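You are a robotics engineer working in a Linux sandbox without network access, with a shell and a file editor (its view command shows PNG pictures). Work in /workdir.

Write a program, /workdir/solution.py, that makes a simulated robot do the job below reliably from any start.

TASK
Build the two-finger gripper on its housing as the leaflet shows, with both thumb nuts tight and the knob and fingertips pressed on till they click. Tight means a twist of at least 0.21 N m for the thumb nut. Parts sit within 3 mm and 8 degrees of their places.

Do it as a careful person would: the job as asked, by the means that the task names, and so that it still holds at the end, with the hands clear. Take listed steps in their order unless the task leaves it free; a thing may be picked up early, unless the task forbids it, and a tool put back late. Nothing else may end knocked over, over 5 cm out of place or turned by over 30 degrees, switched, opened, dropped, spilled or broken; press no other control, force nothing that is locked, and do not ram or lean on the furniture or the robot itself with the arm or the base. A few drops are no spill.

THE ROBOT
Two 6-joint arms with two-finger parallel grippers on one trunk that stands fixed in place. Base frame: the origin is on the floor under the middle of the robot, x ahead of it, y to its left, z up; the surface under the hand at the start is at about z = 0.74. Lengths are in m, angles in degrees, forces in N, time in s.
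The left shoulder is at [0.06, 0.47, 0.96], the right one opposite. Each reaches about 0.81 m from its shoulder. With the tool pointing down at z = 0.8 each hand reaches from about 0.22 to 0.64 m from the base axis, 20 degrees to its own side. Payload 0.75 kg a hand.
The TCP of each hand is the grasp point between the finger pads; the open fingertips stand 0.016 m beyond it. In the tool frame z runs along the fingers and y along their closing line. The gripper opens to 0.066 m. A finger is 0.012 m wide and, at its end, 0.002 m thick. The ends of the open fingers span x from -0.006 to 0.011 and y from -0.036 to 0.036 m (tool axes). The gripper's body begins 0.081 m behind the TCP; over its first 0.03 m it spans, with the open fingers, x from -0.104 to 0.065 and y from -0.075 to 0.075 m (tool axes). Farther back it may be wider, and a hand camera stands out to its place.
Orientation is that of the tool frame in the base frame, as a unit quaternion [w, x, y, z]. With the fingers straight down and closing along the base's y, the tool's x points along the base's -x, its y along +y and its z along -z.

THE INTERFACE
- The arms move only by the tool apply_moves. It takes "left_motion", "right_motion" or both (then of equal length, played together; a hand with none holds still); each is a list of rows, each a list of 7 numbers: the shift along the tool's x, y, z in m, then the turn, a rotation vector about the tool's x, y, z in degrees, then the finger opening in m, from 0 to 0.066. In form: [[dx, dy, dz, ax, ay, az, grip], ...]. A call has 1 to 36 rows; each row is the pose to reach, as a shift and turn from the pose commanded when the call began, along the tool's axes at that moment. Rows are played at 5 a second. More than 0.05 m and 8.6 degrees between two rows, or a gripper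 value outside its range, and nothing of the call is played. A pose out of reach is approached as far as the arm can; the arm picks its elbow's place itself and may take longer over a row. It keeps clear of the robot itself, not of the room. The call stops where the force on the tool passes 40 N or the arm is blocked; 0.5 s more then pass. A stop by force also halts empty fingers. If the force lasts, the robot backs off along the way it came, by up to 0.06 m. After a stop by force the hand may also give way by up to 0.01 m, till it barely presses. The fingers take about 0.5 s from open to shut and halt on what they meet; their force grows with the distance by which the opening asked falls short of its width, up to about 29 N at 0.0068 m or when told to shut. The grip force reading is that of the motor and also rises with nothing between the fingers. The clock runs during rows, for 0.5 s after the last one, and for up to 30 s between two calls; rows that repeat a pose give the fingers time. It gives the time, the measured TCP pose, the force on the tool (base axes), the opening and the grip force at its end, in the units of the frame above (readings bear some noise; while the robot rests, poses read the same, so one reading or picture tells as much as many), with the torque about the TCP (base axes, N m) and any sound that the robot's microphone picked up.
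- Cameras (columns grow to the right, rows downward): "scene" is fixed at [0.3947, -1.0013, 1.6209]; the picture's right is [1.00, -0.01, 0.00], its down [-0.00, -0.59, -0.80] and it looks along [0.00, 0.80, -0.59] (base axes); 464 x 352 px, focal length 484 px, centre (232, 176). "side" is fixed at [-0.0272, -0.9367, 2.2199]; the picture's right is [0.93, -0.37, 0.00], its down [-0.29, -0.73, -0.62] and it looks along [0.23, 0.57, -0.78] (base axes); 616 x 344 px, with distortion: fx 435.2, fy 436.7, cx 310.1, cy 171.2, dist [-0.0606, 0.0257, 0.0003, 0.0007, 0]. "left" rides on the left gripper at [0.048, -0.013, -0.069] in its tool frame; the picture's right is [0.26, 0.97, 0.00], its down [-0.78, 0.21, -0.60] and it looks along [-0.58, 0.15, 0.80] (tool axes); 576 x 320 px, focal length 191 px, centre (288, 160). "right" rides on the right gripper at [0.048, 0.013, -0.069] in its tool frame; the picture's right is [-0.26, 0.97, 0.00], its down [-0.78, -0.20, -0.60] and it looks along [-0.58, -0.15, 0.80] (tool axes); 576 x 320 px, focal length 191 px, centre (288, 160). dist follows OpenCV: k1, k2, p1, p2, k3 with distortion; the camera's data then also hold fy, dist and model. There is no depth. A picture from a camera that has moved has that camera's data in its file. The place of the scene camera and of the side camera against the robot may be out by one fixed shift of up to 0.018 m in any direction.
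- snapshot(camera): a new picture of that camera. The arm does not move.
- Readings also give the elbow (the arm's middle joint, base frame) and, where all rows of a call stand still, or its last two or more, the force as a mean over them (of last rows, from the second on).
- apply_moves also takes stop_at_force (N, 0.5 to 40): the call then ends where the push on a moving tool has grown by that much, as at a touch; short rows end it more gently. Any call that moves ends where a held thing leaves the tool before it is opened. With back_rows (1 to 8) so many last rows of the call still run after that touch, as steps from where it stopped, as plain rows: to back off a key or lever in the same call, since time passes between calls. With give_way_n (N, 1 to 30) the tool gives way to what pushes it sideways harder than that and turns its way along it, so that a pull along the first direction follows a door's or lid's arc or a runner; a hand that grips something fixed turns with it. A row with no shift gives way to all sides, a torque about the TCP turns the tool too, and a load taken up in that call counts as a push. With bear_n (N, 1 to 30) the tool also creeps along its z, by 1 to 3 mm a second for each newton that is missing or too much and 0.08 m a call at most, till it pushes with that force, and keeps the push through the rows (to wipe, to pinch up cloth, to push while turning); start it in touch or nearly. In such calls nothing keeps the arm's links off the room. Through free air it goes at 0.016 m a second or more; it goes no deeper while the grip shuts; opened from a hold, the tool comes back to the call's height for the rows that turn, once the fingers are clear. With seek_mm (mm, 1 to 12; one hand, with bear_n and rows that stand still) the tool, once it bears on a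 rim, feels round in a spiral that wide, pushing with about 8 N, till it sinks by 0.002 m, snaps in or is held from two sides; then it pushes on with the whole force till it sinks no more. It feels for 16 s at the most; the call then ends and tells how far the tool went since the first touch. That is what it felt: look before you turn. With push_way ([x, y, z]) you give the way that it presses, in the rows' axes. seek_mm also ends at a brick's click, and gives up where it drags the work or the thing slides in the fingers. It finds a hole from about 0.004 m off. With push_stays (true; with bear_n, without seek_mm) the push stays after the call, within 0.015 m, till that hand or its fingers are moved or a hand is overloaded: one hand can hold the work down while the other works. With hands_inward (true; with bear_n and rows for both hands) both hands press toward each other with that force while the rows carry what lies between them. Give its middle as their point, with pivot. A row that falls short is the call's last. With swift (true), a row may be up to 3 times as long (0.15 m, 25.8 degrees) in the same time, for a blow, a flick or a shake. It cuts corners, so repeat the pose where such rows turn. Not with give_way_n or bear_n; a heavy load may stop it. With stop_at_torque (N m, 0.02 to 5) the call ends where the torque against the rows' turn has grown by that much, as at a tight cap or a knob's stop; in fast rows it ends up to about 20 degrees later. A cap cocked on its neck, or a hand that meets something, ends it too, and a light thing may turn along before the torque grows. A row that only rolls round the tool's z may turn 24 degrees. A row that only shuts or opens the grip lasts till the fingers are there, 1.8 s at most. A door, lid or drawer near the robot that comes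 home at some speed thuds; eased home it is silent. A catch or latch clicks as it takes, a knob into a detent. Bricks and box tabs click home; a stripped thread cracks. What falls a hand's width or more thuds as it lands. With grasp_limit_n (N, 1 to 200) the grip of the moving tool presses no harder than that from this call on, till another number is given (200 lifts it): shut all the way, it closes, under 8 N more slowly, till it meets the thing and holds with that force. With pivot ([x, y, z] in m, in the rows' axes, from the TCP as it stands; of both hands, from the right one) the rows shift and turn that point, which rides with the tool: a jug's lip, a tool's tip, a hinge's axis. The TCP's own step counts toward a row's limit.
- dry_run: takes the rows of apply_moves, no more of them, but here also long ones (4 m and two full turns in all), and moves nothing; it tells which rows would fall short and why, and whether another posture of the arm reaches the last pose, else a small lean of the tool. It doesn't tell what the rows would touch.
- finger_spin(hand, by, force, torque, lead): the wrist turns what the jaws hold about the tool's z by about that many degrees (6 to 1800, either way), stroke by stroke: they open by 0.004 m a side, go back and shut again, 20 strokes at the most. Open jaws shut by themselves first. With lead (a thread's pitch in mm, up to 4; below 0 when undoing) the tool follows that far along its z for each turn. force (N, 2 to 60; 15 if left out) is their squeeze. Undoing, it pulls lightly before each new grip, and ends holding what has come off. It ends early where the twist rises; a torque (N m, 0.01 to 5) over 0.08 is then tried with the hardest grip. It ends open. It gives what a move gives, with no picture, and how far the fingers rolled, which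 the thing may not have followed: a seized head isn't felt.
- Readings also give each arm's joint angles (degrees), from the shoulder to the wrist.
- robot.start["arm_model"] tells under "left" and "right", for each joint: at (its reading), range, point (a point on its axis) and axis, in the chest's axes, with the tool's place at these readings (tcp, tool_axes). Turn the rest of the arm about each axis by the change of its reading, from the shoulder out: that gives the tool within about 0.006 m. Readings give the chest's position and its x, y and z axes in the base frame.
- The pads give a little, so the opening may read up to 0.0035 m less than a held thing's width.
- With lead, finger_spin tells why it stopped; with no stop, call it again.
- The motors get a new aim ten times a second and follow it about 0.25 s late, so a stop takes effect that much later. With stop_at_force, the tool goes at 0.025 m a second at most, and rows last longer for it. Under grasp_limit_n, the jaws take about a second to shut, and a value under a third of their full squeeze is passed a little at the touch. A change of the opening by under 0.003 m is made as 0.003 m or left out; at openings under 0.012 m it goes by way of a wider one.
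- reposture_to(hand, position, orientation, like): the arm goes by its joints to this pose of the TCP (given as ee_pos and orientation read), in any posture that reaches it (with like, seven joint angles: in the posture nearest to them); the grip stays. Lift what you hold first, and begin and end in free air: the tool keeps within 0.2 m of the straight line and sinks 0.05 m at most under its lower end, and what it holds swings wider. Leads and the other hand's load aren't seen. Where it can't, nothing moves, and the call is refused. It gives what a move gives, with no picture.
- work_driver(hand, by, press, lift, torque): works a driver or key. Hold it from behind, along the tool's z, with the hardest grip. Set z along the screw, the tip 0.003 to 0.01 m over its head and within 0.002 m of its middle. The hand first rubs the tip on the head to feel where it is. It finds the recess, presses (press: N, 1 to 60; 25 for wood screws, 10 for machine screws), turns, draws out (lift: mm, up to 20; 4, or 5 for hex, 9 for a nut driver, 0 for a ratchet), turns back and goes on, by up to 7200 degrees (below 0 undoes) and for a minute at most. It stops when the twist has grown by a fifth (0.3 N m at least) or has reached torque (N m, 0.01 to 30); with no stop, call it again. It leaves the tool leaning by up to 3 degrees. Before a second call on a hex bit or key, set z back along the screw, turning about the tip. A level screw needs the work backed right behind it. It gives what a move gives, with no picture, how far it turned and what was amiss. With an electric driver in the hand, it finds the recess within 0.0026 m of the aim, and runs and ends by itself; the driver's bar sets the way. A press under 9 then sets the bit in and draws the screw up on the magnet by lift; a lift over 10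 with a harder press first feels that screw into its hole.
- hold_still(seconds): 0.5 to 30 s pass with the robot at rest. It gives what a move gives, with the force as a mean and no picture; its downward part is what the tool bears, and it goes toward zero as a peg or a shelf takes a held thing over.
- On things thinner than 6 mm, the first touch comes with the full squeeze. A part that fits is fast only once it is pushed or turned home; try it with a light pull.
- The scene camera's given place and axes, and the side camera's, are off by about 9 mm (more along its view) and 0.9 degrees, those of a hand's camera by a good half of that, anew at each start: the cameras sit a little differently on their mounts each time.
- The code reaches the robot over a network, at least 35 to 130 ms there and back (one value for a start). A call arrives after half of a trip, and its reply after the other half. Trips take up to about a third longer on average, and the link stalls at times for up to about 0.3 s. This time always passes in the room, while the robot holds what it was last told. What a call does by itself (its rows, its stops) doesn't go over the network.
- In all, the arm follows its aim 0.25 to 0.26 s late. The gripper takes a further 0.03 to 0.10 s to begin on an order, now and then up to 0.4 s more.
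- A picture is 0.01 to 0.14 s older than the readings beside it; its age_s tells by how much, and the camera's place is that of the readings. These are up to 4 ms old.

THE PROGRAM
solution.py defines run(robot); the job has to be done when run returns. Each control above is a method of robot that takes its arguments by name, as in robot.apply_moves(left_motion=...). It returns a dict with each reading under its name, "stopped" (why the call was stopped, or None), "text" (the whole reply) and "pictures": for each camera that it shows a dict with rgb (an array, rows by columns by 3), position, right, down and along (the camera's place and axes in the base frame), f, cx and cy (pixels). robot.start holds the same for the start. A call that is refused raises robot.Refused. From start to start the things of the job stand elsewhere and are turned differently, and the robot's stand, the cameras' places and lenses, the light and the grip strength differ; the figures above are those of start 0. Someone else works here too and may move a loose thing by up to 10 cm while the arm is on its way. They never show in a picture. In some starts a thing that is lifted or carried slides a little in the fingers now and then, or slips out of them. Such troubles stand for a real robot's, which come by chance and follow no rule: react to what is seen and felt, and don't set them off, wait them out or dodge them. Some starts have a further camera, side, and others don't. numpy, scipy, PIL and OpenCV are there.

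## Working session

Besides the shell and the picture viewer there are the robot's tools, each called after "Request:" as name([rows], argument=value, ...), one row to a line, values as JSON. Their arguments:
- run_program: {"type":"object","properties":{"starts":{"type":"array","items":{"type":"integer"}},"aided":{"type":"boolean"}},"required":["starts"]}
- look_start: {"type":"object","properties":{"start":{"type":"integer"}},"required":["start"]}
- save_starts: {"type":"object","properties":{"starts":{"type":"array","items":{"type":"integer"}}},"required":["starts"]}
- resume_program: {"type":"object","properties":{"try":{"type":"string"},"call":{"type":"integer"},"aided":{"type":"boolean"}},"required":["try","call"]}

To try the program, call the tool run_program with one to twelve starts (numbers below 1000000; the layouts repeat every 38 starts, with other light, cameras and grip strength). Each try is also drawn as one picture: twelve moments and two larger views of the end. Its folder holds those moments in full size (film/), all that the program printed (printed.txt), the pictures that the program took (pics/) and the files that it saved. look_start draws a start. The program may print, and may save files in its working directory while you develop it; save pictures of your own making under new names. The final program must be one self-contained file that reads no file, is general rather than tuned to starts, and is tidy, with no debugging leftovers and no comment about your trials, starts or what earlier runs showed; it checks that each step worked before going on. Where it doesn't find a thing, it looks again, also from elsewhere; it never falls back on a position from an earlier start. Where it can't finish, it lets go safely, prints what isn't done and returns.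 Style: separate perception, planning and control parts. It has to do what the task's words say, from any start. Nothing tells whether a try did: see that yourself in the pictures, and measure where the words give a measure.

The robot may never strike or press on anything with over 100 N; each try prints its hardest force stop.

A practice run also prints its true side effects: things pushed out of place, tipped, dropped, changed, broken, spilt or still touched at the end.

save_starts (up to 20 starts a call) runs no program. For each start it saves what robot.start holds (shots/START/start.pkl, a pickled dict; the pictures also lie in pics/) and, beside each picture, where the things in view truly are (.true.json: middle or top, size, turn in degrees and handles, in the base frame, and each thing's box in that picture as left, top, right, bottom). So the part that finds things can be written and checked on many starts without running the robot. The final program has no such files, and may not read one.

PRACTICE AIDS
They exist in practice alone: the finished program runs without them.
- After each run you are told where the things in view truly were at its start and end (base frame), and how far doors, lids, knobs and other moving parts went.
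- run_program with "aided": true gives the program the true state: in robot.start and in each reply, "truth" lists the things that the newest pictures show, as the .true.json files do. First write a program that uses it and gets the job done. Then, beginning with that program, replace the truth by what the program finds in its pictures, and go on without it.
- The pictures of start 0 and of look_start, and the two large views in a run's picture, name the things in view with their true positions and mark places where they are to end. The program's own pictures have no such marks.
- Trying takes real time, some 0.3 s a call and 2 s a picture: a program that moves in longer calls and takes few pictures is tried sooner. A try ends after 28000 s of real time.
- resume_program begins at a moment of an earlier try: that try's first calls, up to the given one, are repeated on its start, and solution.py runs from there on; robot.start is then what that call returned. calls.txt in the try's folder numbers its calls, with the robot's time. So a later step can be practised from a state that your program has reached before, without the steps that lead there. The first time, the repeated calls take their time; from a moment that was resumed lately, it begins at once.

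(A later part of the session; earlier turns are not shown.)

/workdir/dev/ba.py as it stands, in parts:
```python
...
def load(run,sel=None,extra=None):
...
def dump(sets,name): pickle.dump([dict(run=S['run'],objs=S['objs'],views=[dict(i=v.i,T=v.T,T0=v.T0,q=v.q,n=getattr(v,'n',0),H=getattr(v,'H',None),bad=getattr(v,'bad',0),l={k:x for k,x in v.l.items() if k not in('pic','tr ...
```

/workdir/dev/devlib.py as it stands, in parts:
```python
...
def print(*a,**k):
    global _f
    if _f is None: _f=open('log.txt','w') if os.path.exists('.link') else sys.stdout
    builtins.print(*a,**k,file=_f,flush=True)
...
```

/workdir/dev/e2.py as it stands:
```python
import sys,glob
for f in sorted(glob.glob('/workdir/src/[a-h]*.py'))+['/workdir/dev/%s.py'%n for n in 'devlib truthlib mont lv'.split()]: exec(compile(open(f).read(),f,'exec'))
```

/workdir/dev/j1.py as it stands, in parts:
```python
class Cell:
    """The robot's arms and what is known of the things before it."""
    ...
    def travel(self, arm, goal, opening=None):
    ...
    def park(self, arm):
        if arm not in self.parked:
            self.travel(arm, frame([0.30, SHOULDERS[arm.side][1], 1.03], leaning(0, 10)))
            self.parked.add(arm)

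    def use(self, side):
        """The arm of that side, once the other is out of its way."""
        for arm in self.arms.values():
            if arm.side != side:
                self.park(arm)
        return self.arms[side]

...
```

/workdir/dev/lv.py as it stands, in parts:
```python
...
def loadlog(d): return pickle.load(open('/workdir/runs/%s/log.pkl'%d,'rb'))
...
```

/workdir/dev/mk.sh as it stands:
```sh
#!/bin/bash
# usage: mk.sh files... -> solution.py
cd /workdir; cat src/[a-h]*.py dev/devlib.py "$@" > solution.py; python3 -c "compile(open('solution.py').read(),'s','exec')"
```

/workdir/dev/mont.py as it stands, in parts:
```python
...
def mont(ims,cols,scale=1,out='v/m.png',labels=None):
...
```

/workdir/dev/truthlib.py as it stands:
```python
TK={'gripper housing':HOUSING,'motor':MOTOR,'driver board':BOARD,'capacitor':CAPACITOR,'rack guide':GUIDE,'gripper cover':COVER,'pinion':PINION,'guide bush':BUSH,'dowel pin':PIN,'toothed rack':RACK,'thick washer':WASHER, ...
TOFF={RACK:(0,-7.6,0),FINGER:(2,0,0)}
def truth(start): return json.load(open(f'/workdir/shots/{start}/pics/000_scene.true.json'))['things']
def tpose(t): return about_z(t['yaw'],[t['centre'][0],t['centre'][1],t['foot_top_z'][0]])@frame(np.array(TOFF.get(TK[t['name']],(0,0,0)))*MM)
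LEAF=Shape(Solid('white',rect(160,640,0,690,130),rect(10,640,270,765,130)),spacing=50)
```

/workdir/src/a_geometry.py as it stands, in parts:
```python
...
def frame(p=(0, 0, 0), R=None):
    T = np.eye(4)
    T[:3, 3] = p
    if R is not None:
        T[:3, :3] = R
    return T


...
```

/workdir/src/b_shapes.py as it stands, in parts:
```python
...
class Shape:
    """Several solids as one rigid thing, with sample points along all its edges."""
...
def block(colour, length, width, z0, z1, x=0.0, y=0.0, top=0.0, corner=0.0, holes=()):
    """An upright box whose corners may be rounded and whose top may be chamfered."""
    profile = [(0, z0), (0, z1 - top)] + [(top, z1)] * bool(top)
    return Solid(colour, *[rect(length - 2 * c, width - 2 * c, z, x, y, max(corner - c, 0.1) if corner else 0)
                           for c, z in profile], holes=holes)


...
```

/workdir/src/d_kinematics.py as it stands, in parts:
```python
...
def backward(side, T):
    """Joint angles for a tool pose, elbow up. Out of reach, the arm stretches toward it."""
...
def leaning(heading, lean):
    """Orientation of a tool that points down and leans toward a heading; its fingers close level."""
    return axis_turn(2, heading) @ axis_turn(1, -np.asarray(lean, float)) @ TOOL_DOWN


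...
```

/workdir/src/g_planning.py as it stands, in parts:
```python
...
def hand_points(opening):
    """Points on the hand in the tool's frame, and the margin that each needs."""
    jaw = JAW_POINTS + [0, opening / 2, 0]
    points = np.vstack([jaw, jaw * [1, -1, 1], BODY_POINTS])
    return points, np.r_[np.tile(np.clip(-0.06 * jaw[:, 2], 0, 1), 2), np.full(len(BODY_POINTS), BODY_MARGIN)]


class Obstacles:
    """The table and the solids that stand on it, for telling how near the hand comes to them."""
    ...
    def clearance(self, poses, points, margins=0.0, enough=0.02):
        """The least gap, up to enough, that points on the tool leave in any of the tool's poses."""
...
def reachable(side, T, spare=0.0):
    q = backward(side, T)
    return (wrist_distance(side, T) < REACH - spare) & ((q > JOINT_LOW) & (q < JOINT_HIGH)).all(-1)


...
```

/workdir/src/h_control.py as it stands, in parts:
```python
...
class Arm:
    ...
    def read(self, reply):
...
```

View /workdir/start0/pics/000_scene.png

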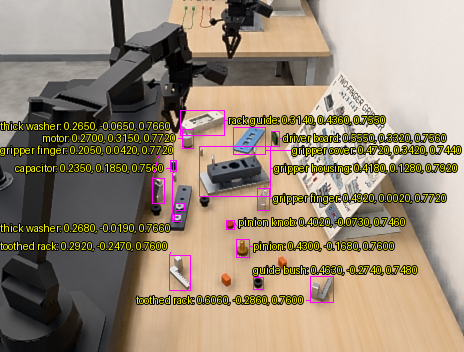

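```bash
cd /workdir; cat dev/mont.py dev/lv.py; ls shots/3/pics; python3 - <<'E'
exec(open('dev/e2.py').read())
import pickle
ims=[]
for s in (1,2,3,5):
    st=pickle.load(open(f'shots/{s}/start.pkl','rb'))
    print(s,list(st['pictures']),st['left_ee_pos'],st['right_ee_pos'])
    ims.append(cv2.resize(st['pictures']['scene']['rgb'],None,fx=2,fy=2,interpolation=cv2.INTER_CUBIC))
mont(ims,2)
E
```

```text
import sys,pickle,numpy as np,cv2
def mont(ims,cols,scale=1,out='v/m.png',labels=None):
    h=max(i.shape[0] for i in ims); w=max(i.shape[1] for i in ims)
    h=int(h*scale); w=int(w*scale)
    rows=(len(ims)+cols-1)//cols
    M=np.zeros((rows*h,cols*w,3),np.uint8)
    for k,im in enumerate(ims):
        im=np.ascontiguousarray(im)
        if scale!=1: im=cv2.resize(im,None,fx=scale,fy=scale,interpolation=cv2.INTER_CUBIC if scale>1 else cv2.INTER_AREA)[:h,:w].copy()
        else: im=im.copy()
        cv2.putText(im,str(labels[k] if labels else k),(3,14),0,0.5,(255,0,255),1)
        M[k//cols*h:k//cols*h+im.shape[0],k%cols*w:k%cols*w+im.shape[1]]=im
    cv2.imwrite(out,M[...,::-1])
if sys.argv[0].endswith('mont.py'):
    L=pickle.load(open(sys.argv[1]+'/log.pkl','rb'))
    idx=eval(sys.argv[2]) if len(sys.argv)>2 else range(len(L))
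    mont([L[i]['pic']['rgb'] for i in idx],int(sys.argv[3]) if len(sys.argv)>3 else 3,float(sys.argv[4]) if len(sys.argv)>4 else 1,labels=[f"{i} {L[i]['tag']}" for i in idx])
KN={k.name:k for k in globals().values() if isinstance(k,Kind)}
class LV(View):
    def __init__(s,l):
        s.l=l; s.rgb=cv2.imdecode(l['jpg'],1); s.size=np.array([576,320]); s.focal=l.get('f',191.3); s.centre=np.array([287.5,159.5]); s.opening=l['g']; s.T0=l['T']; s.M=inverse(l['T'])@l['tool']; s.set(l['T'])
        white=max(float(np.percentile(s.rgb[::4,::4].max(2),85)),40.0); s.tones=cv2.GaussianBlur((s.rgb.astype(np.float32)*(0.9/white))**0.6,(0,0),0.6)
    def set(s,T): s.T=T; s.eye=T[:3,3]; s.tool=T@s.M
def loadlog(d): return pickle.load(open('/workdir/runs/%s/log.pkl'%d,'rb'))
def show(l,S=3,roi=(150,10,430,220),over=True):
    v=LV(l); return overlay(v,([(KN[k].shape,T) for k,T,_ in l['things']]+v.jaws()) if over else [],S,roi)
000_left.json
000_left.png
000_left.true.json
000_right.json
000_right.png
000_right.true.json
000_scene.json
000_scene.png
000_scene.true.json
000_side.json
000_side.png
000_side.true.json
1 ['scene', 'right', 'left', 'side'] [0.3477, 0.0683, 1.0348] [0.3124, -0.1667, 1.06]
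2 ['scene', 'right', 'left', 'side'] [0.4014, 0.1164, 0.9661] [0.3028, -0.1837, 1.0839]
3 ['scene', 'right', 'left', 'side'] [0.3269, 0.1366, 0.9914] [0.3238, -0.1427, 1.024]
5 ['scene', 'right', 'left', 'side'] [0.2631, 0.1228, 1.0966] [0.2745, -0.0936, 1.0544]
```

View /workdir/v/m.png

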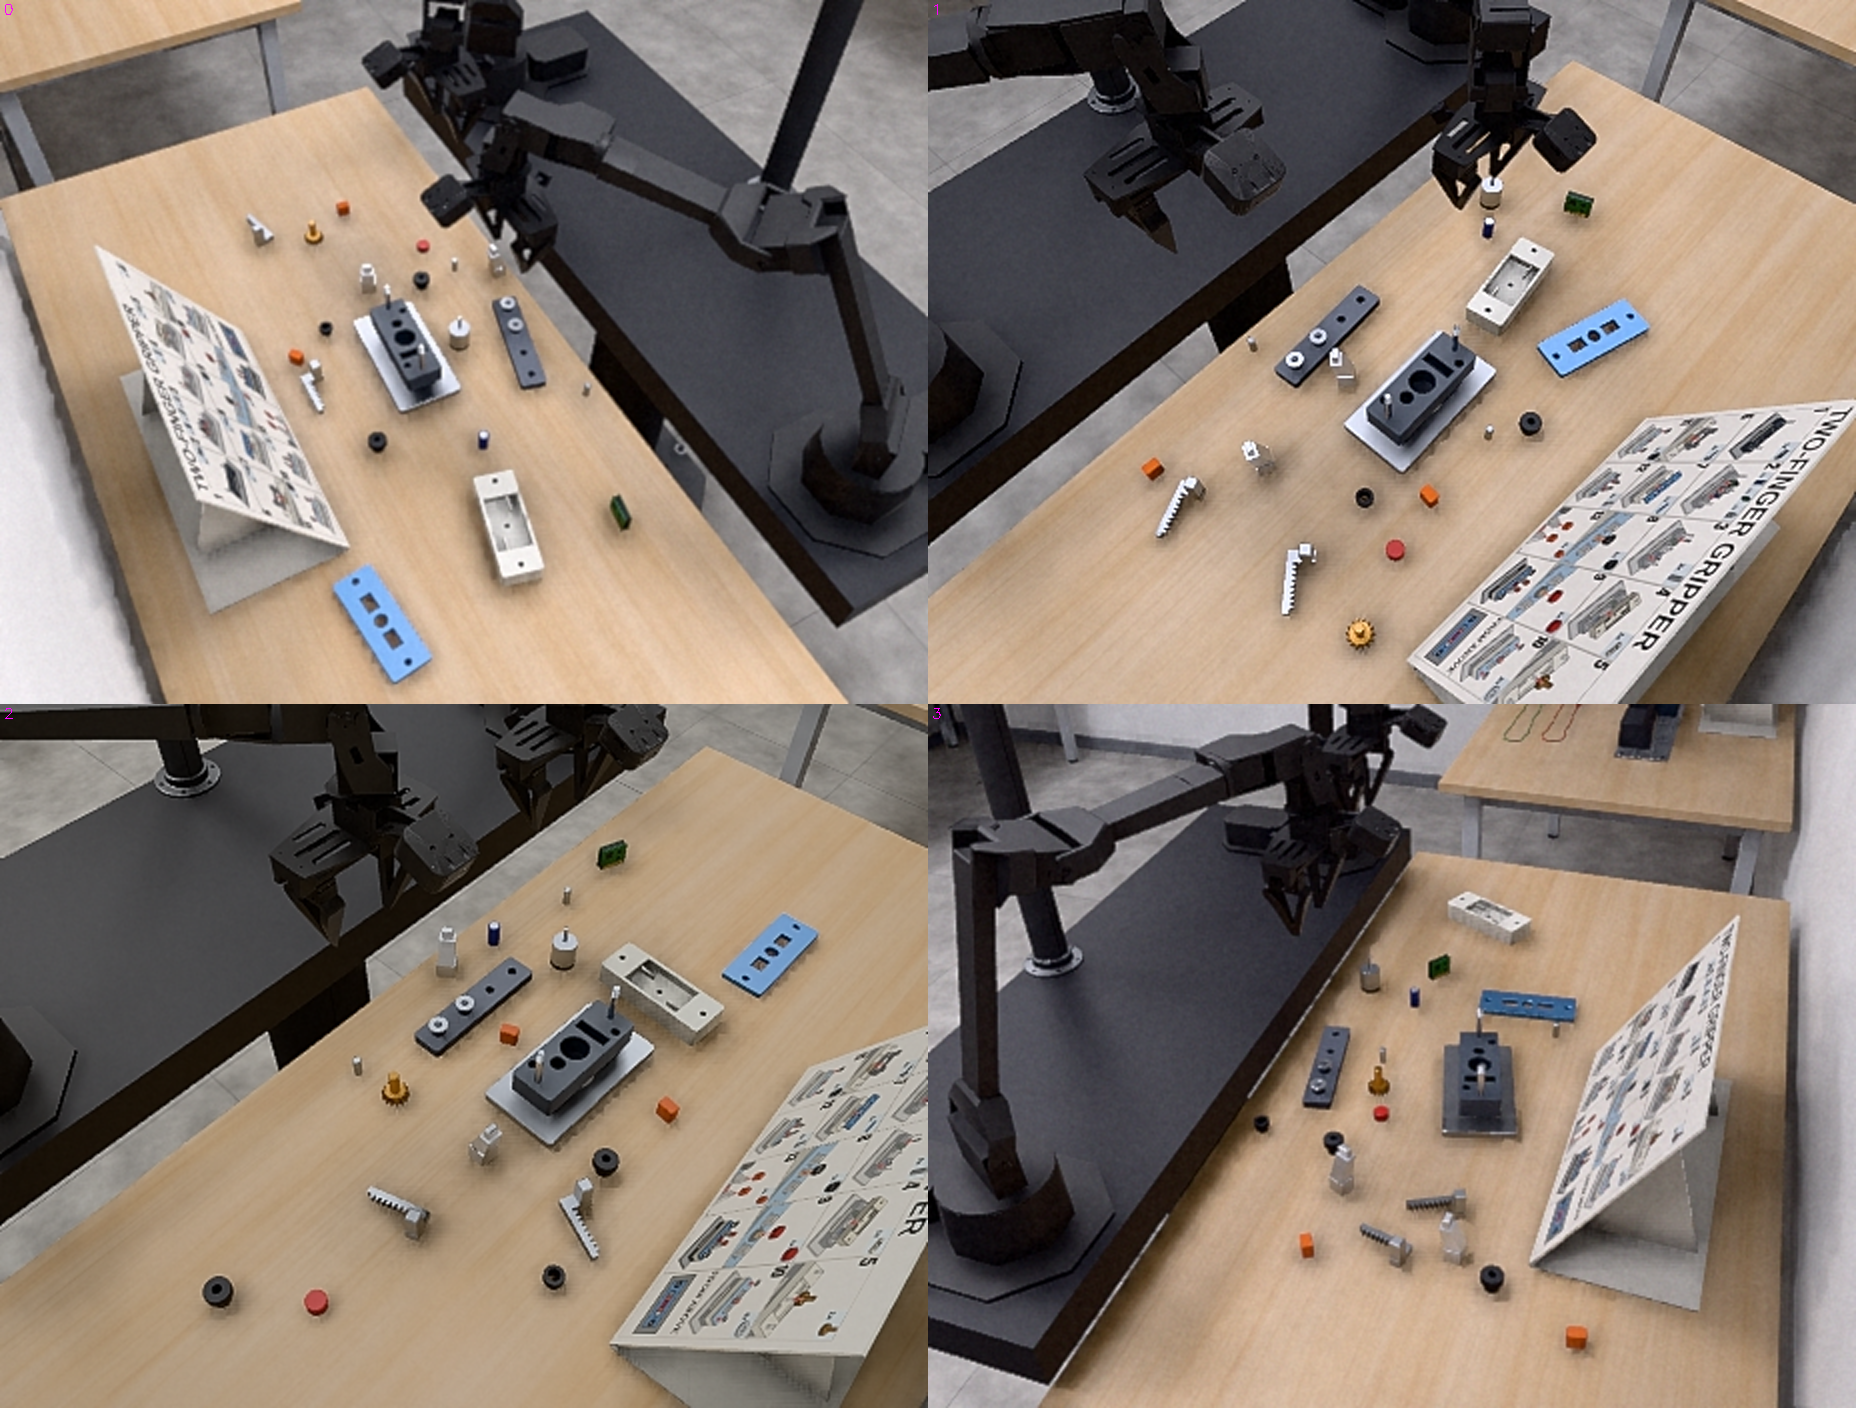

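```bash
cd /workdir; python3 - <<'E'
exec(open('dev/e2.py').read())
L=loadlog('020_start15')
print([(i,l['tag']) for i,l in enumerate(L[:12])])
mont([LV(l).rgb for l in L[:6]],2)
E
```

```text
[(0, 'cal'), (1, 'cal'), (2, 'cal'), (3, 'cal'), (4, 'cal'), (5, 'cal'), (6, 'hover'), (7, 'near'), (8, 'lifted'), (9, 'over'), (10, 'entry'), (11, 'down')]
```

View /workdir/v/m.png

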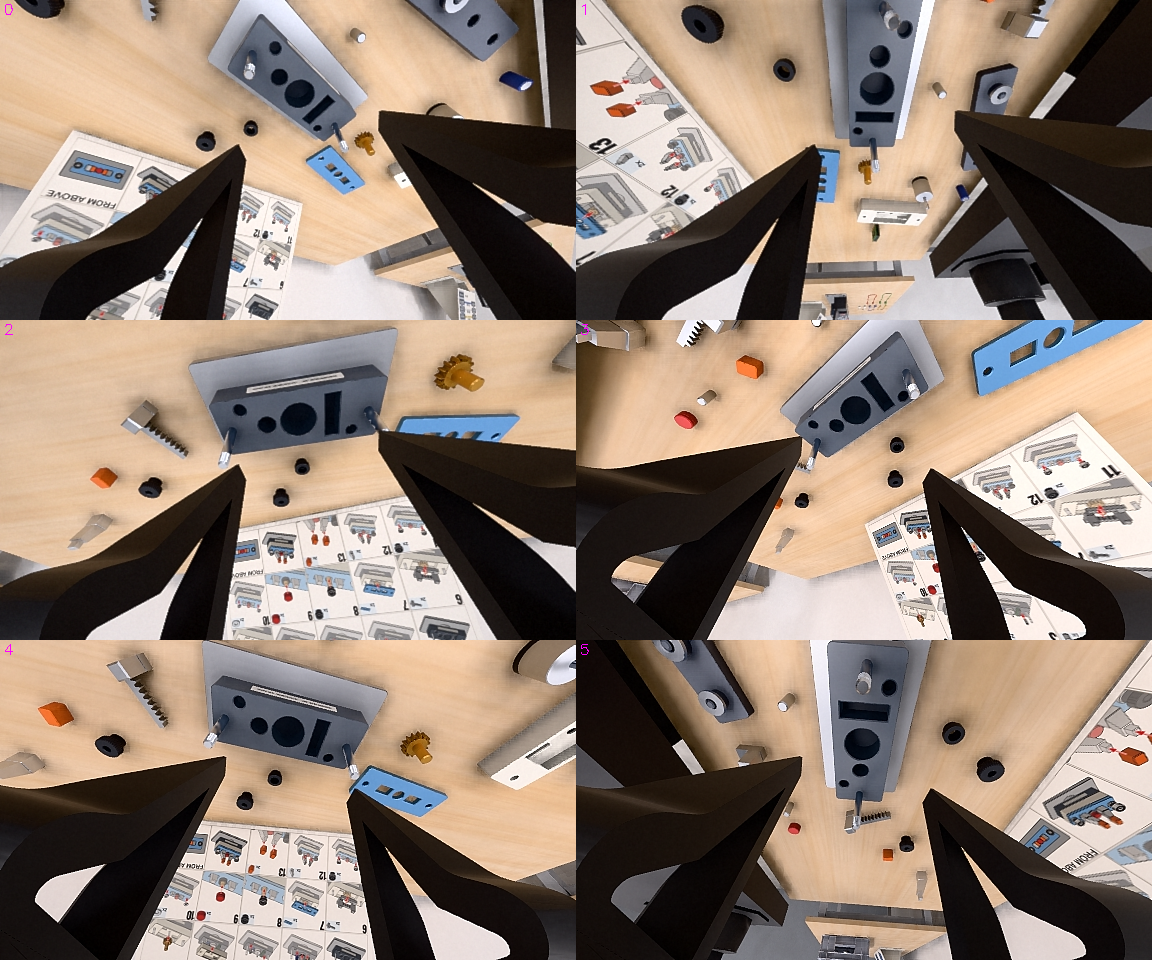

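```bash
cd /workdir; cat > dev/s1.py <<'E'
SURVEY=[(0.26,0.42,-20,-10),(0.34,0.42,15,-10),(0.42,0.42,-20,-5),(0.50,0.40,10,0),(0.55,0.36,-20,12),
        (0.54,0.13,-30,18),(0.48,0.10,5,8),(0.42,0.10,-35,0),(0.35,0.10,10,-8),(0.27,0.12,-20,-10),(0.36,0.20,-80,-5)]
def run(robot):
    cell=Cell(robot); cell.fixtures+= [(LEAF,frame([0,0,.74])),(Shape(block('white',600,1200,0,110,480),spacing=100),frame([0,0,.74]))]
    out=[]
    try:
        for side,s in(('right',-1),('left',1)):
            arm=cell.use(side)
            for x,y,h,l in SURVEY:
                T=frame([x,s*y,.90],leaning(s*h,l)); assert reachable(side,T),(x,y)
                cell.travel(arm,T,.066)
                r=robot.snapshot(camera=side); p=r['pictures'][side]
                out.append(dict(side=side,pic=dict(p,rgb=cv2.imencode('.png',p['rgb'])[1]),reply={k:v for k,v in arm.reply.items() if k!='pictures'},truth=r.get('truth')))
            cell.park(arm)
        p=robot.snapshot(camera='scene'); out.append(dict(side='scene',pic=p['pictures']['scene'],truth=p.get('truth')))
    except Exception:
        import traceback; print(traceback.format_exc())
    pickle.dump((robot.start,out),open('survey.pkl','wb'))
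E
python3 - <<'E'
exec(open('dev/e2.py').read()); exec(open('dev/s1.py').read())
for x,y,h,l in SURVEY:
    T=frame([x,y,.90],leaning(h,l)); print(reachable('left',T,.008),backward('left',T),Obstacles([(LEAF,frame([0,0,.74]))]).clearance(T,*hand_points(.066),.2))
E
dev/mk.sh dev/truthlib.py dev/rec.py dev/j1.py dev/s1.py
```

```text
True [-14.89 -12.63 136.96   0.97  65.63   4.63] 0.14405206295637107
True [ -7.46   0.76 122.03  -4.15  66.51 -20.49] 0.14405206295637107
True [ -8.46  11.2  107.41   1.09  66.29  11.06] 0.14396501351350965
True [ -9.04  22.15  90.5    0.    67.35 -19.04] 0.11119079069120007
True [-11.99  25.23  86.38  -1.99  56.52   8.93] 0.09323198658156151
True [-35.93  38.68  64.18   2.13  59.25  -6.73] 0.11183621046768337
True [-43.51  41.74  57.11   6.17  75.91 -49.74] 0.1429588222318784
True [-45.78  35.8   67.4    0.    76.8  -10.78] 0.14400000000000002
True [-49.01  29.29  79.08  -7.07  75.88 -57.03] 0.14400262048907886
True [-56.16  20.66  93.52  -6.12  74.01 -34.05] 0.14405206295637107
True [-43.46  17.37  98.19   3.2   68.49  35.26] 0.14396501351350965
```

Request:
run_program(starts=[0,1,2,3,4,5,6,7,8,12,13,26], aided=true)

```text
start 0: the program ran to its end; ended at 48 s after 50 calls; force stops 0; side effects: none; picture: runs/024_start0/film.png
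truly, at the start (base frame, m): gripper housing middle [0.418, 0.128, 0.792], turned -162.0 degrees; motor middle [0.27, 0.315, 0.772], turned 71.0 degrees; driver board middle [0.555, 0.332, 0.756], turned -167.0 degrees; capacitor middle [0.235, 0.185, 0.756], turned 51.0 degrees; rack guide middle [0.314, 0.436, 0.755], turned -145.0 degrees; gripper cover middle [0.472, 0.342, 0.744], turned -115.0 degrees; pinion middle [0.43, -0.168, 0.76], turned -56.0 degrees; guide bush middle [0.463, -0.274, 0.748], turned 49.0 degrees; toothed rack middle [0.606, -0.286, 0.76], turned -117.0 degrees; thick washer middle [0.268, -0.019, 0.766], turned -94.0 degrees; gripper finger middle [0.205, 0.042, 0.772], turned -136.0 degrees; dowel pin middle [0.317, 0.257, 0.753], turned -46.0 degrees; toothed rack middle [0.292, -0.247, 0.76], turned 130.0 degrees; thick washer middle [0.265, -0.065, 0.766], turned -94.0 degrees; gripper finger middle [0.492, 0.002, 0.772], turned 168.0 degrees; pinion knob middle [0.402, -0.073, 0.746], turned 102.0 degrees
truly, at the end (base frame, m): gripper housing middle [0.418, 0.128, 0.792], turned -162.0 degrees; motor middle [0.27, 0.315, 0.772], turned 71.0 degrees; driver board middle [0.555, 0.332, 0.756], turned -167.0 degrees; capacitor middle [0.235, 0.185, 0.756], turned 51.0 degrees; rack guide middle [0.314, 0.436, 0.755], turned -145.0 degrees; gripper cover middle [0.472, 0.342, 0.744], turned -115.0 degrees; pinion middle [0.43, -0.168, 0.76], turned -56.0 degrees; guide bush middle [0.463, -0.274, 0.748], turned 49.0 degrees; dowel pin middle [0.244, 0.126, 0.753], turned 17.0 degrees; toothed rack middle [0.606, -0.286, 0.76], turned -117.0 degrees; dowel pin middle [0.317, 0.257, 0.753], turned -46.0 degrees; toothed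 rack middle [0.292, -0.247, 0.76], turned 130.0 degrees; gripper finger middle [0.492, 0.002, 0.772], turned 168.0 degrees; pinion knob middle [0.402, -0.073, 0.746], turned 102.0 degrees; fingertip middle [0.524, -0.214, 0.751], turned 26.0 degrees; thumb nut middle [0.334, 0.014, 0.752], turned -59.0 degrees

start 1: the program ran to its end; ended at 49 s after 50 calls; force stops 0; side effects: none; picture: runs/024_start1/film.png
truly, at the start (base frame, m): gripper housing middle [0.449, -0.042, 0.792], turned -93.0 degrees; motor middle [0.362, -0.031, 0.772], turned -91.0 degrees; driver board middle [0.314, 0.339, 0.756], turned 170.0 degrees; capacitor middle [0.421, 0.151, 0.756], turned -83.0 degrees; rack guide middle [0.46, 0.284, 0.755], turned -104.0 degrees; gripper cover middle [0.663, 0.32, 0.744], turned 96.0 degrees; pinion middle [0.473, -0.348, 0.76], turned 153.0 degrees; guide bush middle [0.536, -0.148, 0.748], turned 17.0 degrees; dowel pin middle [0.294, -0.173, 0.753], turned 11.0 degrees; toothed rack middle [0.558, -0.41, 0.76], turned 104.0 degrees; thick washer middle [0.276, -0.005, 0.766], turned -105.0 degrees; gripper finger middle [0.439, -0.199, 0.772], turned -113.0 degrees; dowel pin middle [0.24, 0.145, 0.753], turned -148.0 degrees; toothed rack middle [0.592, -0.043, 0.76], turned -90.0 degrees; thick washer middle [0.265, -0.049, 0.766], turned -105.0 degrees; gripper finger middle [0.237, -0.135, 0.772], turned 175.0 degrees
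truly, at the end (base frame, m): gripper housing middle [0.449, -0.042, 0.792], turned -93.0 degrees; motor middle [0.362, -0.031, 0.772], turned -91.0 degrees; driver board middle [0.314, 0.339, 0.756], turned 170.0 degrees; capacitor middle [0.421, 0.151, 0.756], turned -83.0 degrees; rack guide middle [0.46, 0.284, 0.755], turned -104.0 degrees; gripper cover middle [0.663, 0.32, 0.744], turned 96.0 degrees; pinion middle [0.473, -0.348, 0.76], turned 153.0 degrees; guide bush middle [0.536, -0.148, 0.748], turned 17.0 degrees; dowel pin middle [0.294, -0.173, 0.753], turned 11.0 degrees; toothed rack middle [0.558, -0.41, 0.76], turned 104.0 degrees; thick washer middle [0.276, -0.005, 0.766], turned -105.0 degrees; gripper finger middle [0.439, -0.199, 0.772], turned -113.0 degrees; dowel pin middle [0.24, 0.145, 0.753], turned -148.0 degrees; toothed rack middle [0.592, -0.043, 0.76], turned -90.0 degrees; thick washer middle [0.265, -0.049, 0.766], turned -105.0 degrees; gripper finger middle [0.237, -0.135, 0.772], turned 175.0 degrees

start 2: the program ran to its end; ended at 49 s after 50 calls; force stops 0; side effects: none; picture: runs/024_start2/film.png
truly, at the start (base frame, m): gripper housing middle [0.462, -0.05, 0.792], turned -89.0 degrees; motor middle [0.312, 0.282, 0.772], turned 21.0 degrees; driver board middle [0.423, 0.355, 0.756], turned -72.0 degrees; capacitor middle [0.35, 0.228, 0.756], turned 175.0 degrees; rack guide middle [0.439, 0.166, 0.755], turned -83.0 degrees; gripper cover middle [0.572, 0.178, 0.744], turned 72.0 degrees; pinion middle [0.601, -0.311, 0.76], turned -177.0 degrees; guide bush middle [0.5, -0.197, 0.748], turned 145.0 degrees; toothed rack middle [0.348, -0.355, 0.76], turned 115.0 degrees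; thick washer middle [0.303, -0.079, 0.766], turned -86.0 degrees; gripper finger middle [0.363, -0.092, 0.772], turned 42.0 degrees; dowel pin middle [0.557, -0.032, 0.753], turned -83.0 degrees; toothed rack middle [0.512, -0.317, 0.76], turned 131.0 degrees; thick washer middle [0.306, -0.124, 0.766], turned -86.0 degrees; gripper finger middle [0.375, -0.248, 0.772], turned 66.0 degrees; pinion knob middle [0.568, -0.218, 0.746], turned -9.0 degrees
truly, at the end (base frame, m): gripper housing middle [0.462, -0.05, 0.792], turned -89.0 degrees; motor middle [0.312, 0.282, 0.772], turned 21.0 degrees; driver board middle [0.423, 0.355, 0.756], turned -72.0 degrees; capacitor middle [0.35, 0.228, 0.756], turned 175.0 degrees; rack guide middle [0.439, 0.166, 0.755], turned -83.0 degrees; gripper cover middle [0.572, 0.178, 0.744], turned 72.0 degrees; pinion middle [0.601, -0.311, 0.76], turned -177.0 degrees; guide bush middle [0.5, -0.197, 0.748], turned 145.0 degrees; toothed rack middle [0.348, -0.355, 0.76], turned 115.0 degrees; thick washer middle [0.303, -0.079, 0.766], turned -86.0 degrees; gripper finger middle [0.363, -0.092, 0.772], turned 42.0 degrees; dowel pin middle [0.557, -0.032, 0.753], turned -83.0 degrees; toothed rack middle [0.512, -0.317, 0.76], turned 131.0 degrees; thick washer middle [0.306, -0.124, 0.766], turned -86.0 degrees; gripper finger middle [0.375, -0.248, 0.772], turned 66.0 degrees; pinion knob middle [0.568, -0.218, 0.746], turned -9.0 degrees

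start 3: the program ran to its end; ended at 53 s after 50 calls; force stops 0; side effects: none; picture: runs/024_start3/film.png
truly, at the start (base frame, m): gripper housing middle [0.465, 0.021, 0.792], turned -91.0 degrees; motor middle [0.343, 0.157, 0.772], turned 1.0 degrees; driver board middle [0.272, 0.356, 0.756], turned 159.0 degrees; capacitor middle [0.255, 0.123, 0.756], turned -136.0 degrees; rack guide middle [0.472, 0.187, 0.755], turned -4.0 degrees; gripper cover middle [0.535, 0.35, 0.744], turned 90.0 degrees; pinion middle [0.335, -0.137, 0.76], turned 78.0 degrees; guide bush middle [0.609, -0.188, 0.748], turned -69.0 degrees; dowel pin middle [0.277, 0.248, 0.753], turned -7.0 degrees; toothed rack middle [0.443, -0.245, 0.76], turned 18.0 degrees; thick washer middle [0.314, 0.003, 0.766], turned -90.0 degrees; gripper finger middle [0.243, 0.046, 0.772], turned -54.0 degrees; dowel pin middle [0.281, -0.144, 0.753], turned -98.0 degrees; toothed rack middle [0.599, -0.118, 0.76], turned 157.0 degrees; thick washer middle [0.314, -0.043, 0.766], turned -90.0 degrees; gripper finger middle [0.464, -0.127, 0.772], turned 176.0 degrees
truly, at the end (base frame, m): gripper housing middle [0.465, 0.021, 0.792], turned -91.0 degrees; motor middle [0.343, 0.157, 0.772], turned 1.0 degrees; driver board middle [0.272, 0.356, 0.756], turned 159.0 degrees; capacitor middle [0.255, 0.123, 0.756], turned -136.0 degrees; rack guide middle [0.472, 0.187, 0.755], turned -4.0 degrees; gripper cover middle [0.535, 0.35, 0.744], turned 90.0 degrees; pinion middle [0.335, -0.137, 0.76], turned 78.0 degrees; guide bush middle [0.609, -0.188, 0.748], turned -69.0 degrees; dowel pin middle [0.277, 0.248, 0.753], turned -7.0 degrees; toothed rack middle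 [0.443, -0.245, 0.76], turned 18.0 degrees; thick washer middle [0.314, 0.003, 0.766], turned -90.0 degrees; gripper finger middle [0.243, 0.046, 0.772], turned -54.0 degrees; dowel pin middle [0.281, -0.144, 0.753], turned -98.0 degrees; toothed rack middle [0.599, -0.118, 0.76], turned 157.0 degrees; thick washer middle [0.314, -0.043, 0.766], turned -90.0 degrees; gripper finger middle [0.464, -0.127, 0.772], turned 176.0 degrees

start 4: the program ran to its end; ended at 50 s after 50 calls; force stops 0; side effects: none; picture: runs/024_start4/film.png
truly, at the start (base frame, m): gripper housing middle [0.38, -0.055, 0.792], turned 86.0 degrees; motor middle [0.401, 0.367, 0.772], turned -4.0 degrees; driver board middle [0.343, 0.096, 0.756], turned 62.0 degrees; capacitor middle [0.596, 0.313, 0.756], turned 61.0 degrees; rack guide middle [0.309, 0.222, 0.755], turned 57.0 degrees; gripper cover middle [0.519, 0.253, 0.744], turned -95.0 degrees; pinion middle [0.571, -0.398, 0.76], turned -103.0 degrees; guide bush middle [0.468, -0.15, 0.748], turned 36.0 degrees; dowel pin middle [0.577, 0.036, 0.753], turned -47.0 degrees; toothed rack middle [0.245, -0.166, 0.76], turned 124.0 degrees; thick washer middle [0.242, -0.017, 0.766], turned -101.0 degrees; gripper finger middle [0.295, -0.375, 0.772], turned 71.0 degrees; dowel pin middle [0.369, 0.41, 0.753], turned 25.0 degrees; toothed rack middle [0.39, -0.251, 0.76], turned 77.0 degrees; thick washer middle [0.233, -0.062, 0.766], turned -101.0 degrees; gripper finger middle [0.218, -0.347, 0.772], turned -6.0 degrees
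truly, at the end (base frame, m): gripper housing middle [0.38, -0.055, 0.792], turned 86.0 degrees; motor middle [0.401, 0.367, 0.772], turned -4.0 degrees; driver board middle [0.343, 0.096, 0.756], turned 62.0 degrees; capacitor middle [0.596, 0.313, 0.756], turned 61.0 degrees; rack guide middle [0.309, 0.222, 0.755], turned 57.0 degrees; gripper cover middle [0.519, 0.253, 0.744], turned -95.0 degrees; pinion middle [0.571, -0.398, 0.76], turned -103.0 degrees; guide bush middle [0.468, -0.15, 0.748], turned 36.0 degrees; dowel pin middle [0.577, 0.036, 0.753], turned -47.0 degrees; toothed rack middle [0.245, -0.166, 0.76], turned 124.0 degrees; thick washer middle [0.242, -0.017, 0.766], turned -101.0 degrees; gripper finger middle [0.295, -0.375, 0.772], turned 71.0 degrees; dowel pin middle [0.369, 0.41, 0.753], turned 25.0 degrees; toothed rack middle [0.39, -0.251, 0.76], turned 77.0 degrees; thick washer middle [0.233, -0.062, 0.766], turned -101.0 degrees; gripper finger middle [0.218, -0.347, 0.772], turned -6.0 degrees

start 5: the program ran to its end; ended at 49 s after 50 calls; force stops 0; side effects: none; picture: runs/024_start5/film.png
truly, at the start (base frame, m): gripper housing middle [0.468, 0.001, 0.792], turned 105.0 degrees; motor middle [0.234, 0.205, 0.772], turned 131.0 degrees; driver board middle [0.331, 0.274, 0.756], turned -35.0 degrees; capacitor middle [0.318, 0.18, 0.756], turned -172.0 degrees; rack guide middle [0.369, 0.456, 0.755], turned 154.0 degrees; gripper cover middle [0.49, 0.225, 0.744], turned -173.0 degrees; pinion middle [0.331, -0.032, 0.76], turned -35.0 degrees; guide bush middle [0.207, -0.159, 0.748], turned 10.0 degrees; toothed rack middle [0.429, -0.308, 0.76], turned -12.0 degrees; thick washer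 middle [0.248, -0.03, 0.766], turned -79.0 degrees; gripper finger middle [0.513, -0.292, 0.772], turned -3.0 degrees; dowel pin middle [0.317, 0.029, 0.753], turned -132.0 degrees; toothed rack middle [0.475, -0.233, 0.76], turned 27.0 degrees; thick washer middle [0.257, -0.076, 0.766], turned -79.0 degrees; gripper finger middle [0.351, -0.226, 0.772], turned -115.0 degrees; pinion knob middle [0.353, -0.087, 0.746], turned 7.0 degrees
truly, at the end (base frame, m): gripper housing middle [0.468, 0.001, 0.792], turned 105.0 degrees; motor middle [0.234, 0.205, 0.772], turned 131.0 degrees; driver board middle [0.331, 0.274, 0.756], turned -35.0 degrees; capacitor middle [0.318, 0.18, 0.756], turned -172.0 degrees; rack guide middle [0.369, 0.456, 0.755], turned 154.0 degrees; gripper cover middle [0.49, 0.225, 0.744], turned -173.0 degrees; pinion middle [0.331, -0.032, 0.76], turned -35.0 degrees; guide bush middle [0.207, -0.159, 0.748], turned 10.0 degrees; toothed rack middle [0.429, -0.308, 0.76], turned -12.0 degrees; thick washer middle [0.248, -0.03, 0.766], turned -79.0 degrees; gripper finger middle [0.513, -0.292, 0.772], turned -3.0 degrees; dowel pin middle [0.317, 0.029, 0.753], turned -132.0 degrees; toothed rack middle [0.475, -0.233, 0.76], turned 27.0 degrees; thick washer middle [0.257, -0.076, 0.766], turned -79.0 degrees; gripper finger middle [0.351, -0.226, 0.772], turned -115.0 degrees; pinion knob middle [0.353, -0.087, 0.746], turned 7.0 degrees

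start 6: the program ran to its end; ended at 52 s after 50 calls; force stops 0; side effects: none; picture: runs/024_start6/film.png
truly, at the start (base frame, m): gripper housing middle [0.454, 0.13, 0.792], turned -85.0 degrees; motor middle [0.313, 0.387, 0.772], turned 123.0 degrees; driver board middle [0.448, 0.519, 0.756], turned 148.0 degrees; capacitor middle [0.343, 0.323, 0.756], turned 168.0 degrees; rack guide middle [0.43, 0.337, 0.755], turned -111.0 degrees; gripper cover middle [0.569, 0.383, 0.744], turned 74.0 degrees; pinion middle [0.547, -0.156, 0.76], turned 158.0 degrees; guide bush middle [0.551, 0.064, 0.748], turned 93.0 degrees; dowel pin middle [0.285, -0.017, 0.753], turned -32.0 degrees; toothed rack middle [0.434, -0.088, 0.76], turned 81.0 degrees; thick washer middle [0.304, 0.093, 0.766], turned -88.0 degrees; gripper finger middle [0.638, 0.061, 0.772], turned 13.0 degrees; dowel pin middle [0.36, 0.13, 0.753], turned 11.0 degrees; toothed rack middle [0.544, -0.305, 0.76], turned 108.0 degrees; thick washer middle [0.306, 0.047, 0.766], turned -88.0 degrees; gripper finger middle [0.525, -0.084, 0.772], turned -13.0 degrees
truly, at the end (base frame, m): gripper housing middle [0.454, 0.13, 0.792], turned -85.0 degrees; motor middle [0.313, 0.387, 0.772], turned 123.0 degrees; driver board middle [0.448, 0.519, 0.756], turned 148.0 degrees; capacitor middle [0.343, 0.323, 0.756], turned 168.0 degrees; rack guide middle [0.43, 0.337, 0.755], turned -111.0 degrees; gripper cover middle [0.569, 0.383, 0.744], turned 74.0 degrees; pinion middle [0.547, -0.156, 0.76], turned 158.0 degrees; guide bush middle [0.551, 0.064, 0.748], turned 93.0 degrees; dowel pin middle [0.285, -0.017, 0.753], turned -32.0 degrees; toothed rack middle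 [0.434, -0.088, 0.76], turned 81.0 degrees; thick washer middle [0.304, 0.093, 0.766], turned -88.0 degrees; gripper finger middle [0.638, 0.061, 0.772], turned 13.0 degrees; dowel pin middle [0.36, 0.13, 0.753], turned 11.0 degrees; toothed rack middle [0.544, -0.305, 0.76], turned 108.0 degrees; thick washer middle [0.306, 0.047, 0.766], turned -88.0 degrees; gripper finger middle [0.525, -0.084, 0.772], turned -13.0 degrees

start 7: the program ran to its end; ended at 52 s after 50 calls; force stops 0; side effects: none; picture: runs/024_start7/film.png
truly, at the start (base frame, m): gripper housing middle [0.499, -0.081, 0.792], turned -88.0 degrees; motor middle [0.356, -0.151, 0.772], turned -147.0 degrees; driver board middle [0.545, 0.36, 0.756], turned 18.0 degrees; capacitor middle [0.658, 0.105, 0.756], turned 99.0 degrees; rack guide middle [0.355, 0.227, 0.755], turned -96.0 degrees; gripper cover middle [0.526, 0.206, 0.744], turned -179.0 degrees; pinion middle [0.548, -0.242, 0.76], turned 91.0 degrees; guide bush middle [0.466, -0.221, 0.748], turned 33.0 degrees; dowel pin middle [0.455, 0.333, 0.753], turned 169.0 degrees; toothed rack middle [0.489, 0.077, 0.76], turned 112.0 degrees; thick washer middle [0.359, -0.03, 0.766], turned -88.0 degrees; gripper finger middle [0.633, -0.132, 0.772], turned 3.0 degrees; dowel pin middle [0.558, 0.075, 0.753], turned -154.0 degrees; toothed rack middle [0.438, -0.353, 0.76], turned -133.0 degrees; thick washer middle [0.361, -0.076, 0.766], turned -88.0 degrees; gripper finger middle [0.442, -0.278, 0.772], turned -179.0 degrees
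truly, at the end (base frame, m): gripper housing middle [0.499, -0.081, 0.792], turned -88.0 degrees; motor middle [0.356, -0.151, 0.772], turned -147.0 degrees; driver board middle [0.545, 0.36, 0.756], turned 18.0 degrees; capacitor middle [0.658, 0.105, 0.756], turned 99.0 degrees; rack guide middle [0.355, 0.227, 0.755], turned -96.0 degrees; gripper cover middle [0.526, 0.206, 0.744], turned -179.0 degrees; pinion middle [0.548, -0.242, 0.76], turned 91.0 degrees; guide bush middle [0.466, -0.221, 0.748], turned 33.0 degrees; dowel pin middle [0.455, 0.333, 0.753], turned 169.0 degrees; toothed rack middle [0.489, 0.077, 0.76], turned 112.0 degrees; thick washer middle [0.359, -0.03, 0.766], turned -88.0 degrees; gripper finger middle [0.633, -0.132, 0.772], turned 3.0 degrees; dowel pin middle [0.558, 0.075, 0.753], turned -154.0 degrees; toothed rack middle [0.438, -0.353, 0.76], turned -133.0 degrees; thick washer middle [0.361, -0.076, 0.766], turned -88.0 degrees; gripper finger middle [0.442, -0.278, 0.772], turned -179.0 degrees

start 8: the program ran to its end; ended at 51 s after 50 calls; force stops 0; side effects: none; picture: runs/024_start8/film.png
truly, at the start (base frame, m): gripper housing middle [0.477, 0.063, 0.792], turned 6.0 degrees; motor middle [0.532, -0.077, 0.772], turned 157.0 degrees; driver board middle [0.313, 0.102, 0.756], turned 146.0 degrees; capacitor middle [0.47, 0.296, 0.756], turned -157.0 degrees; rack guide middle [0.377, 0.316, 0.755], turned -80.0 degrees; gripper cover middle [0.556, 0.226, 0.744], turned -113.0 degrees; pinion middle [0.494, -0.167, 0.76], turned 87.0 degrees; guide bush middle [0.324, -0.294, 0.748], turned -129.0 degrees; dowel pin middle [0.368, -0.281, 0.753], turned 118.0 degrees;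 toothed rack middle [0.429, -0.047, 0.76], turned 153.0 degrees; thick washer middle [0.264, -0.114, 0.766], turned -92.0 degrees; gripper finger middle [0.27, -0.309, 0.772], turned 109.0 degrees; dowel pin middle [0.46, -0.127, 0.753], turned 67.0 degrees; toothed rack middle [0.597, -0.241, 0.76], turned 166.0 degrees; thick washer middle [0.263, -0.16, 0.766], turned -92.0 degrees; gripper finger middle [0.416, -0.2, 0.772], turned -123.0 degrees
truly, at the end (base frame, m): gripper housing middle [0.477, 0.063, 0.792], turned 6.0 degrees; motor middle [0.532, -0.077, 0.772], turned 157.0 degrees; driver board middle [0.313, 0.102, 0.756], turned 146.0 degrees; capacitor middle [0.47, 0.296, 0.756], turned -157.0 degrees; rack guide middle [0.377, 0.316, 0.755], turned -80.0 degrees; gripper cover middle [0.556, 0.226, 0.744], turned -113.0 degrees; pinion middle [0.494, -0.167, 0.76], turned 87.0 degrees; guide bush middle [0.324, -0.294, 0.748], turned -129.0 degrees; dowel pin middle [0.368, -0.281, 0.753], turned 118.0 degrees; toothed rack middle [0.429, -0.047, 0.76], turned 153.0 degrees; thick washer middle [0.264, -0.114, 0.766], turned -92.0 degrees; gripper finger middle [0.27, -0.309, 0.772], turned 109.0 degrees; dowel pin middle [0.46, -0.127, 0.753], turned 67.0 degrees; toothed rack middle [0.597, -0.241, 0.76], turned 166.0 degrees; thick washer middle [0.263, -0.16, 0.766], turned -92.0 degrees; gripper finger middle [0.416, -0.2, 0.772], turned -123.0 degrees

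start 12: the program ran to its end; ended at 49 s after 50 calls; force stops 0; side effects: none; picture: runs/024_start12/film.png
truly, at the start (base frame, m): gripper housing middle [0.458, -0.099, 0.792], turned 64.0 degrees; motor middle [0.588, -0.03, 0.772], turned 111.0 degrees; driver board middle [0.439, 0.039, 0.756], turned 69.0 degrees; capacitor middle [0.322, 0.075, 0.756], turned -132.0 degrees; rack guide middle [0.412, 0.287, 0.755], turned 68.0 degrees; gripper cover middle [0.581, 0.13, 0.744], turned -94.0 degrees; pinion middle [0.313, -0.198, 0.76], turned -68.0 degrees; guide bush middle [0.341, -0.337, 0.748], turned -150.0 degrees; dowel pin middle [0.382, 0.1, 0.753], turned 4.0 degrees; toothed rack middle [0.34, -0.422, 0.76], turned -79.0 degrees; thick washer middle [0.31, -0.069, 0.766], turned -90.0 degrees; gripper finger middle [0.581, -0.358, 0.772], turned -96.0 degrees; dowel pin middle [0.446, 0.093, 0.753], turned -34.0 degrees; toothed rack middle [0.412, -0.306, 0.76], turned -28.0 degrees; thick washer middle [0.31, -0.115, 0.766], turned -90.0 degrees; gripper finger middle [0.254, -0.112, 0.772], turned -106.0 degrees
truly, at the end (base frame, m): gripper housing middle [0.458, -0.099, 0.792], turned 64.0 degrees; motor middle [0.588, -0.03, 0.772], turned 111.0 degrees; driver board middle [0.439, 0.039, 0.756], turned 69.0 degrees; capacitor middle [0.322, 0.075, 0.756], turned -132.0 degrees; rack guide middle [0.412, 0.287, 0.755], turned 68.0 degrees; gripper cover middle [0.581, 0.13, 0.744], turned -94.0 degrees; pinion middle [0.313, -0.198, 0.76], turned -68.0 degrees; guide bush middle [0.341, -0.337, 0.748], turned -150.0 degrees; dowel pin middle [0.382, 0.1, 0.753], turned 4.0 degrees; toothed rack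 middle [0.34, -0.422, 0.76], turned -79.0 degrees; thick washer middle [0.31, -0.069, 0.766], turned -90.0 degrees; gripper finger middle [0.581, -0.358, 0.772], turned -96.0 degrees; dowel pin middle [0.446, 0.093, 0.753], turned -34.0 degrees; toothed rack middle [0.412, -0.306, 0.76], turned -28.0 degrees; thick washer middle [0.31, -0.115, 0.766], turned -90.0 degrees; gripper finger middle [0.254, -0.112, 0.772], turned -106.0 degrees

start 13: the program ran to its end; ended at 49 s after 50 calls; force stops 0; side effects: none; picture: runs/024_start13/film.png
truly, at the start (base frame, m): gripper housing middle [0.413, 0.125, 0.792], turned -88.0 degrees; motor middle [0.235, 0.307, 0.772], turned 116.0 degrees; driver board middle [0.322, 0.332, 0.756], turned -9.0 degrees; capacitor middle [0.492, 0.217, 0.756], turned 173.0 degrees; rack guide middle [0.397, 0.372, 0.755], turned -73.0 degrees; gripper cover middle [0.531, 0.349, 0.744], turned -95.0 degrees; pinion middle [0.225, -0.036, 0.76], turned -60.0 degrees; guide bush middle [0.624, -0.209, 0.748], turned -51.0 degrees; dowel pin middle [0.523, 0.138, 0.753], turned 92.0 degrees; toothed rack middle [0.228, -0.129, 0.76], turned 105.0 degrees; thick washer middle [0.236, 0.148, 0.766], turned -75.0 degrees; gripper finger middle [0.347, -0.13, 0.772], turned -30.0 degrees; dowel pin middle [0.458, -0.013, 0.753], turned 113.0 degrees; toothed rack middle [0.356, -0.194, 0.76], turned -6.0 degrees; thick washer middle [0.248, 0.104, 0.766], turned -75.0 degrees; gripper finger middle [0.438, -0.124, 0.772], turned -79.0 degrees
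truly, at the end (base frame, m): gripper housing middle [0.413, 0.125, 0.792], turned -88.0 degrees; motor middle [0.235, 0.307, 0.772], turned 116.0 degrees; driver board middle [0.322, 0.332, 0.756], turned -9.0 degrees; capacitor middle [0.492, 0.217, 0.756], turned 173.0 degrees; rack guide middle [0.397, 0.372, 0.755], turned -73.0 degrees; gripper cover middle [0.531, 0.349, 0.744], turned -95.0 degrees; pinion middle [0.225, -0.036, 0.76], turned -60.0 degrees; guide bush middle [0.624, -0.209, 0.748], turned -51.0 degrees; dowel pin middle [0.523, 0.138, 0.753], turned 92.0 degrees; toothed rack middle [0.228, -0.129, 0.76], turned 105.0 degrees; thick washer middle [0.236, 0.148, 0.766], turned -75.0 degrees; gripper finger middle [0.347, -0.13, 0.772], turned -30.0 degrees; dowel pin middle [0.458, -0.013, 0.753], turned 113.0 degrees; toothed rack middle [0.356, -0.194, 0.76], turned -6.0 degrees; thick washer middle [0.248, 0.104, 0.766], turned -75.0 degrees; gripper finger middle [0.438, -0.124, 0.772], turned -79.0 degrees

start 26: the program ran to its end; ended at 49 s after 50 calls; force stops 0; side effects: none; picture: runs/024_start26/film.png
truly, at the start (base frame, m): gripper housing middle [0.494, -0.067, 0.792], turned -88.0 degrees; motor middle [0.613, -0.164, 0.772], turned 113.0 degrees; driver board middle [0.318, 0.142, 0.756], turned -143.0 degrees; capacitor middle [0.509, 0.063, 0.756], turned -155.0 degrees; rack guide middle [0.402, 0.355, 0.755], turned 0.0 degrees; gripper cover middle [0.577, 0.287, 0.744], turned -174.0 degrees; pinion middle [0.405, 0.146, 0.76], turned -42.0 degrees; guide bush middle [0.471, -0.438, 0.748], turned -164.0 degrees; dowel pin middle [0.29, -0.051, 0.753], turned 8.0 degrees; toothed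 rack middle [0.584, 0.122, 0.76], turned -82.0 degrees; thick washer middle [0.404, -0.059, 0.766], turned -89.0 degrees; gripper finger middle [0.573, -0.323, 0.772], turned 88.0 degrees; dowel pin middle [0.468, 0.25, 0.753], turned -67.0 degrees; toothed rack middle [0.431, -0.245, 0.76], turned -86.0 degrees; thick washer middle [0.405, -0.105, 0.766], turned -89.0 degrees; gripper finger middle [0.601, 0.029, 0.772], turned 151.0 degrees
truly, at the end (base frame, m): gripper housing middle [0.494, -0.067, 0.792], turned -88.0 degrees; motor middle [0.613, -0.164, 0.772], turned 113.0 degrees; driver board middle [0.318, 0.142, 0.756], turned -143.0 degrees; capacitor middle [0.509, 0.063, 0.756], turned -155.0 degrees; rack guide middle [0.402, 0.355, 0.755], turned 0.0 degrees; gripper cover middle [0.577, 0.287, 0.744], turned -174.0 degrees; pinion middle [0.405, 0.146, 0.76], turned -42.0 degrees; guide bush middle [0.471, -0.438, 0.748], turned -164.0 degrees; dowel pin middle [0.29, -0.051, 0.753], turned 8.0 degrees; toothed rack middle [0.584, 0.122, 0.76], turned -82.0 degrees; thick washer middle [0.404, -0.059, 0.766], turned -89.0 degrees; gripper finger middle [0.573, -0.323, 0.772], turned 88.0 degrees; dowel pin middle [0.468, 0.25, 0.753], turned -67.0 degrees; toothed rack middle [0.431, -0.245, 0.76], turned -86.0 degrees; thick washer middle [0.405, -0.105, 0.766], turned -89.0 degrees; gripper finger middle [0.601, 0.029, 0.772], turned 151.0 degrees
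```

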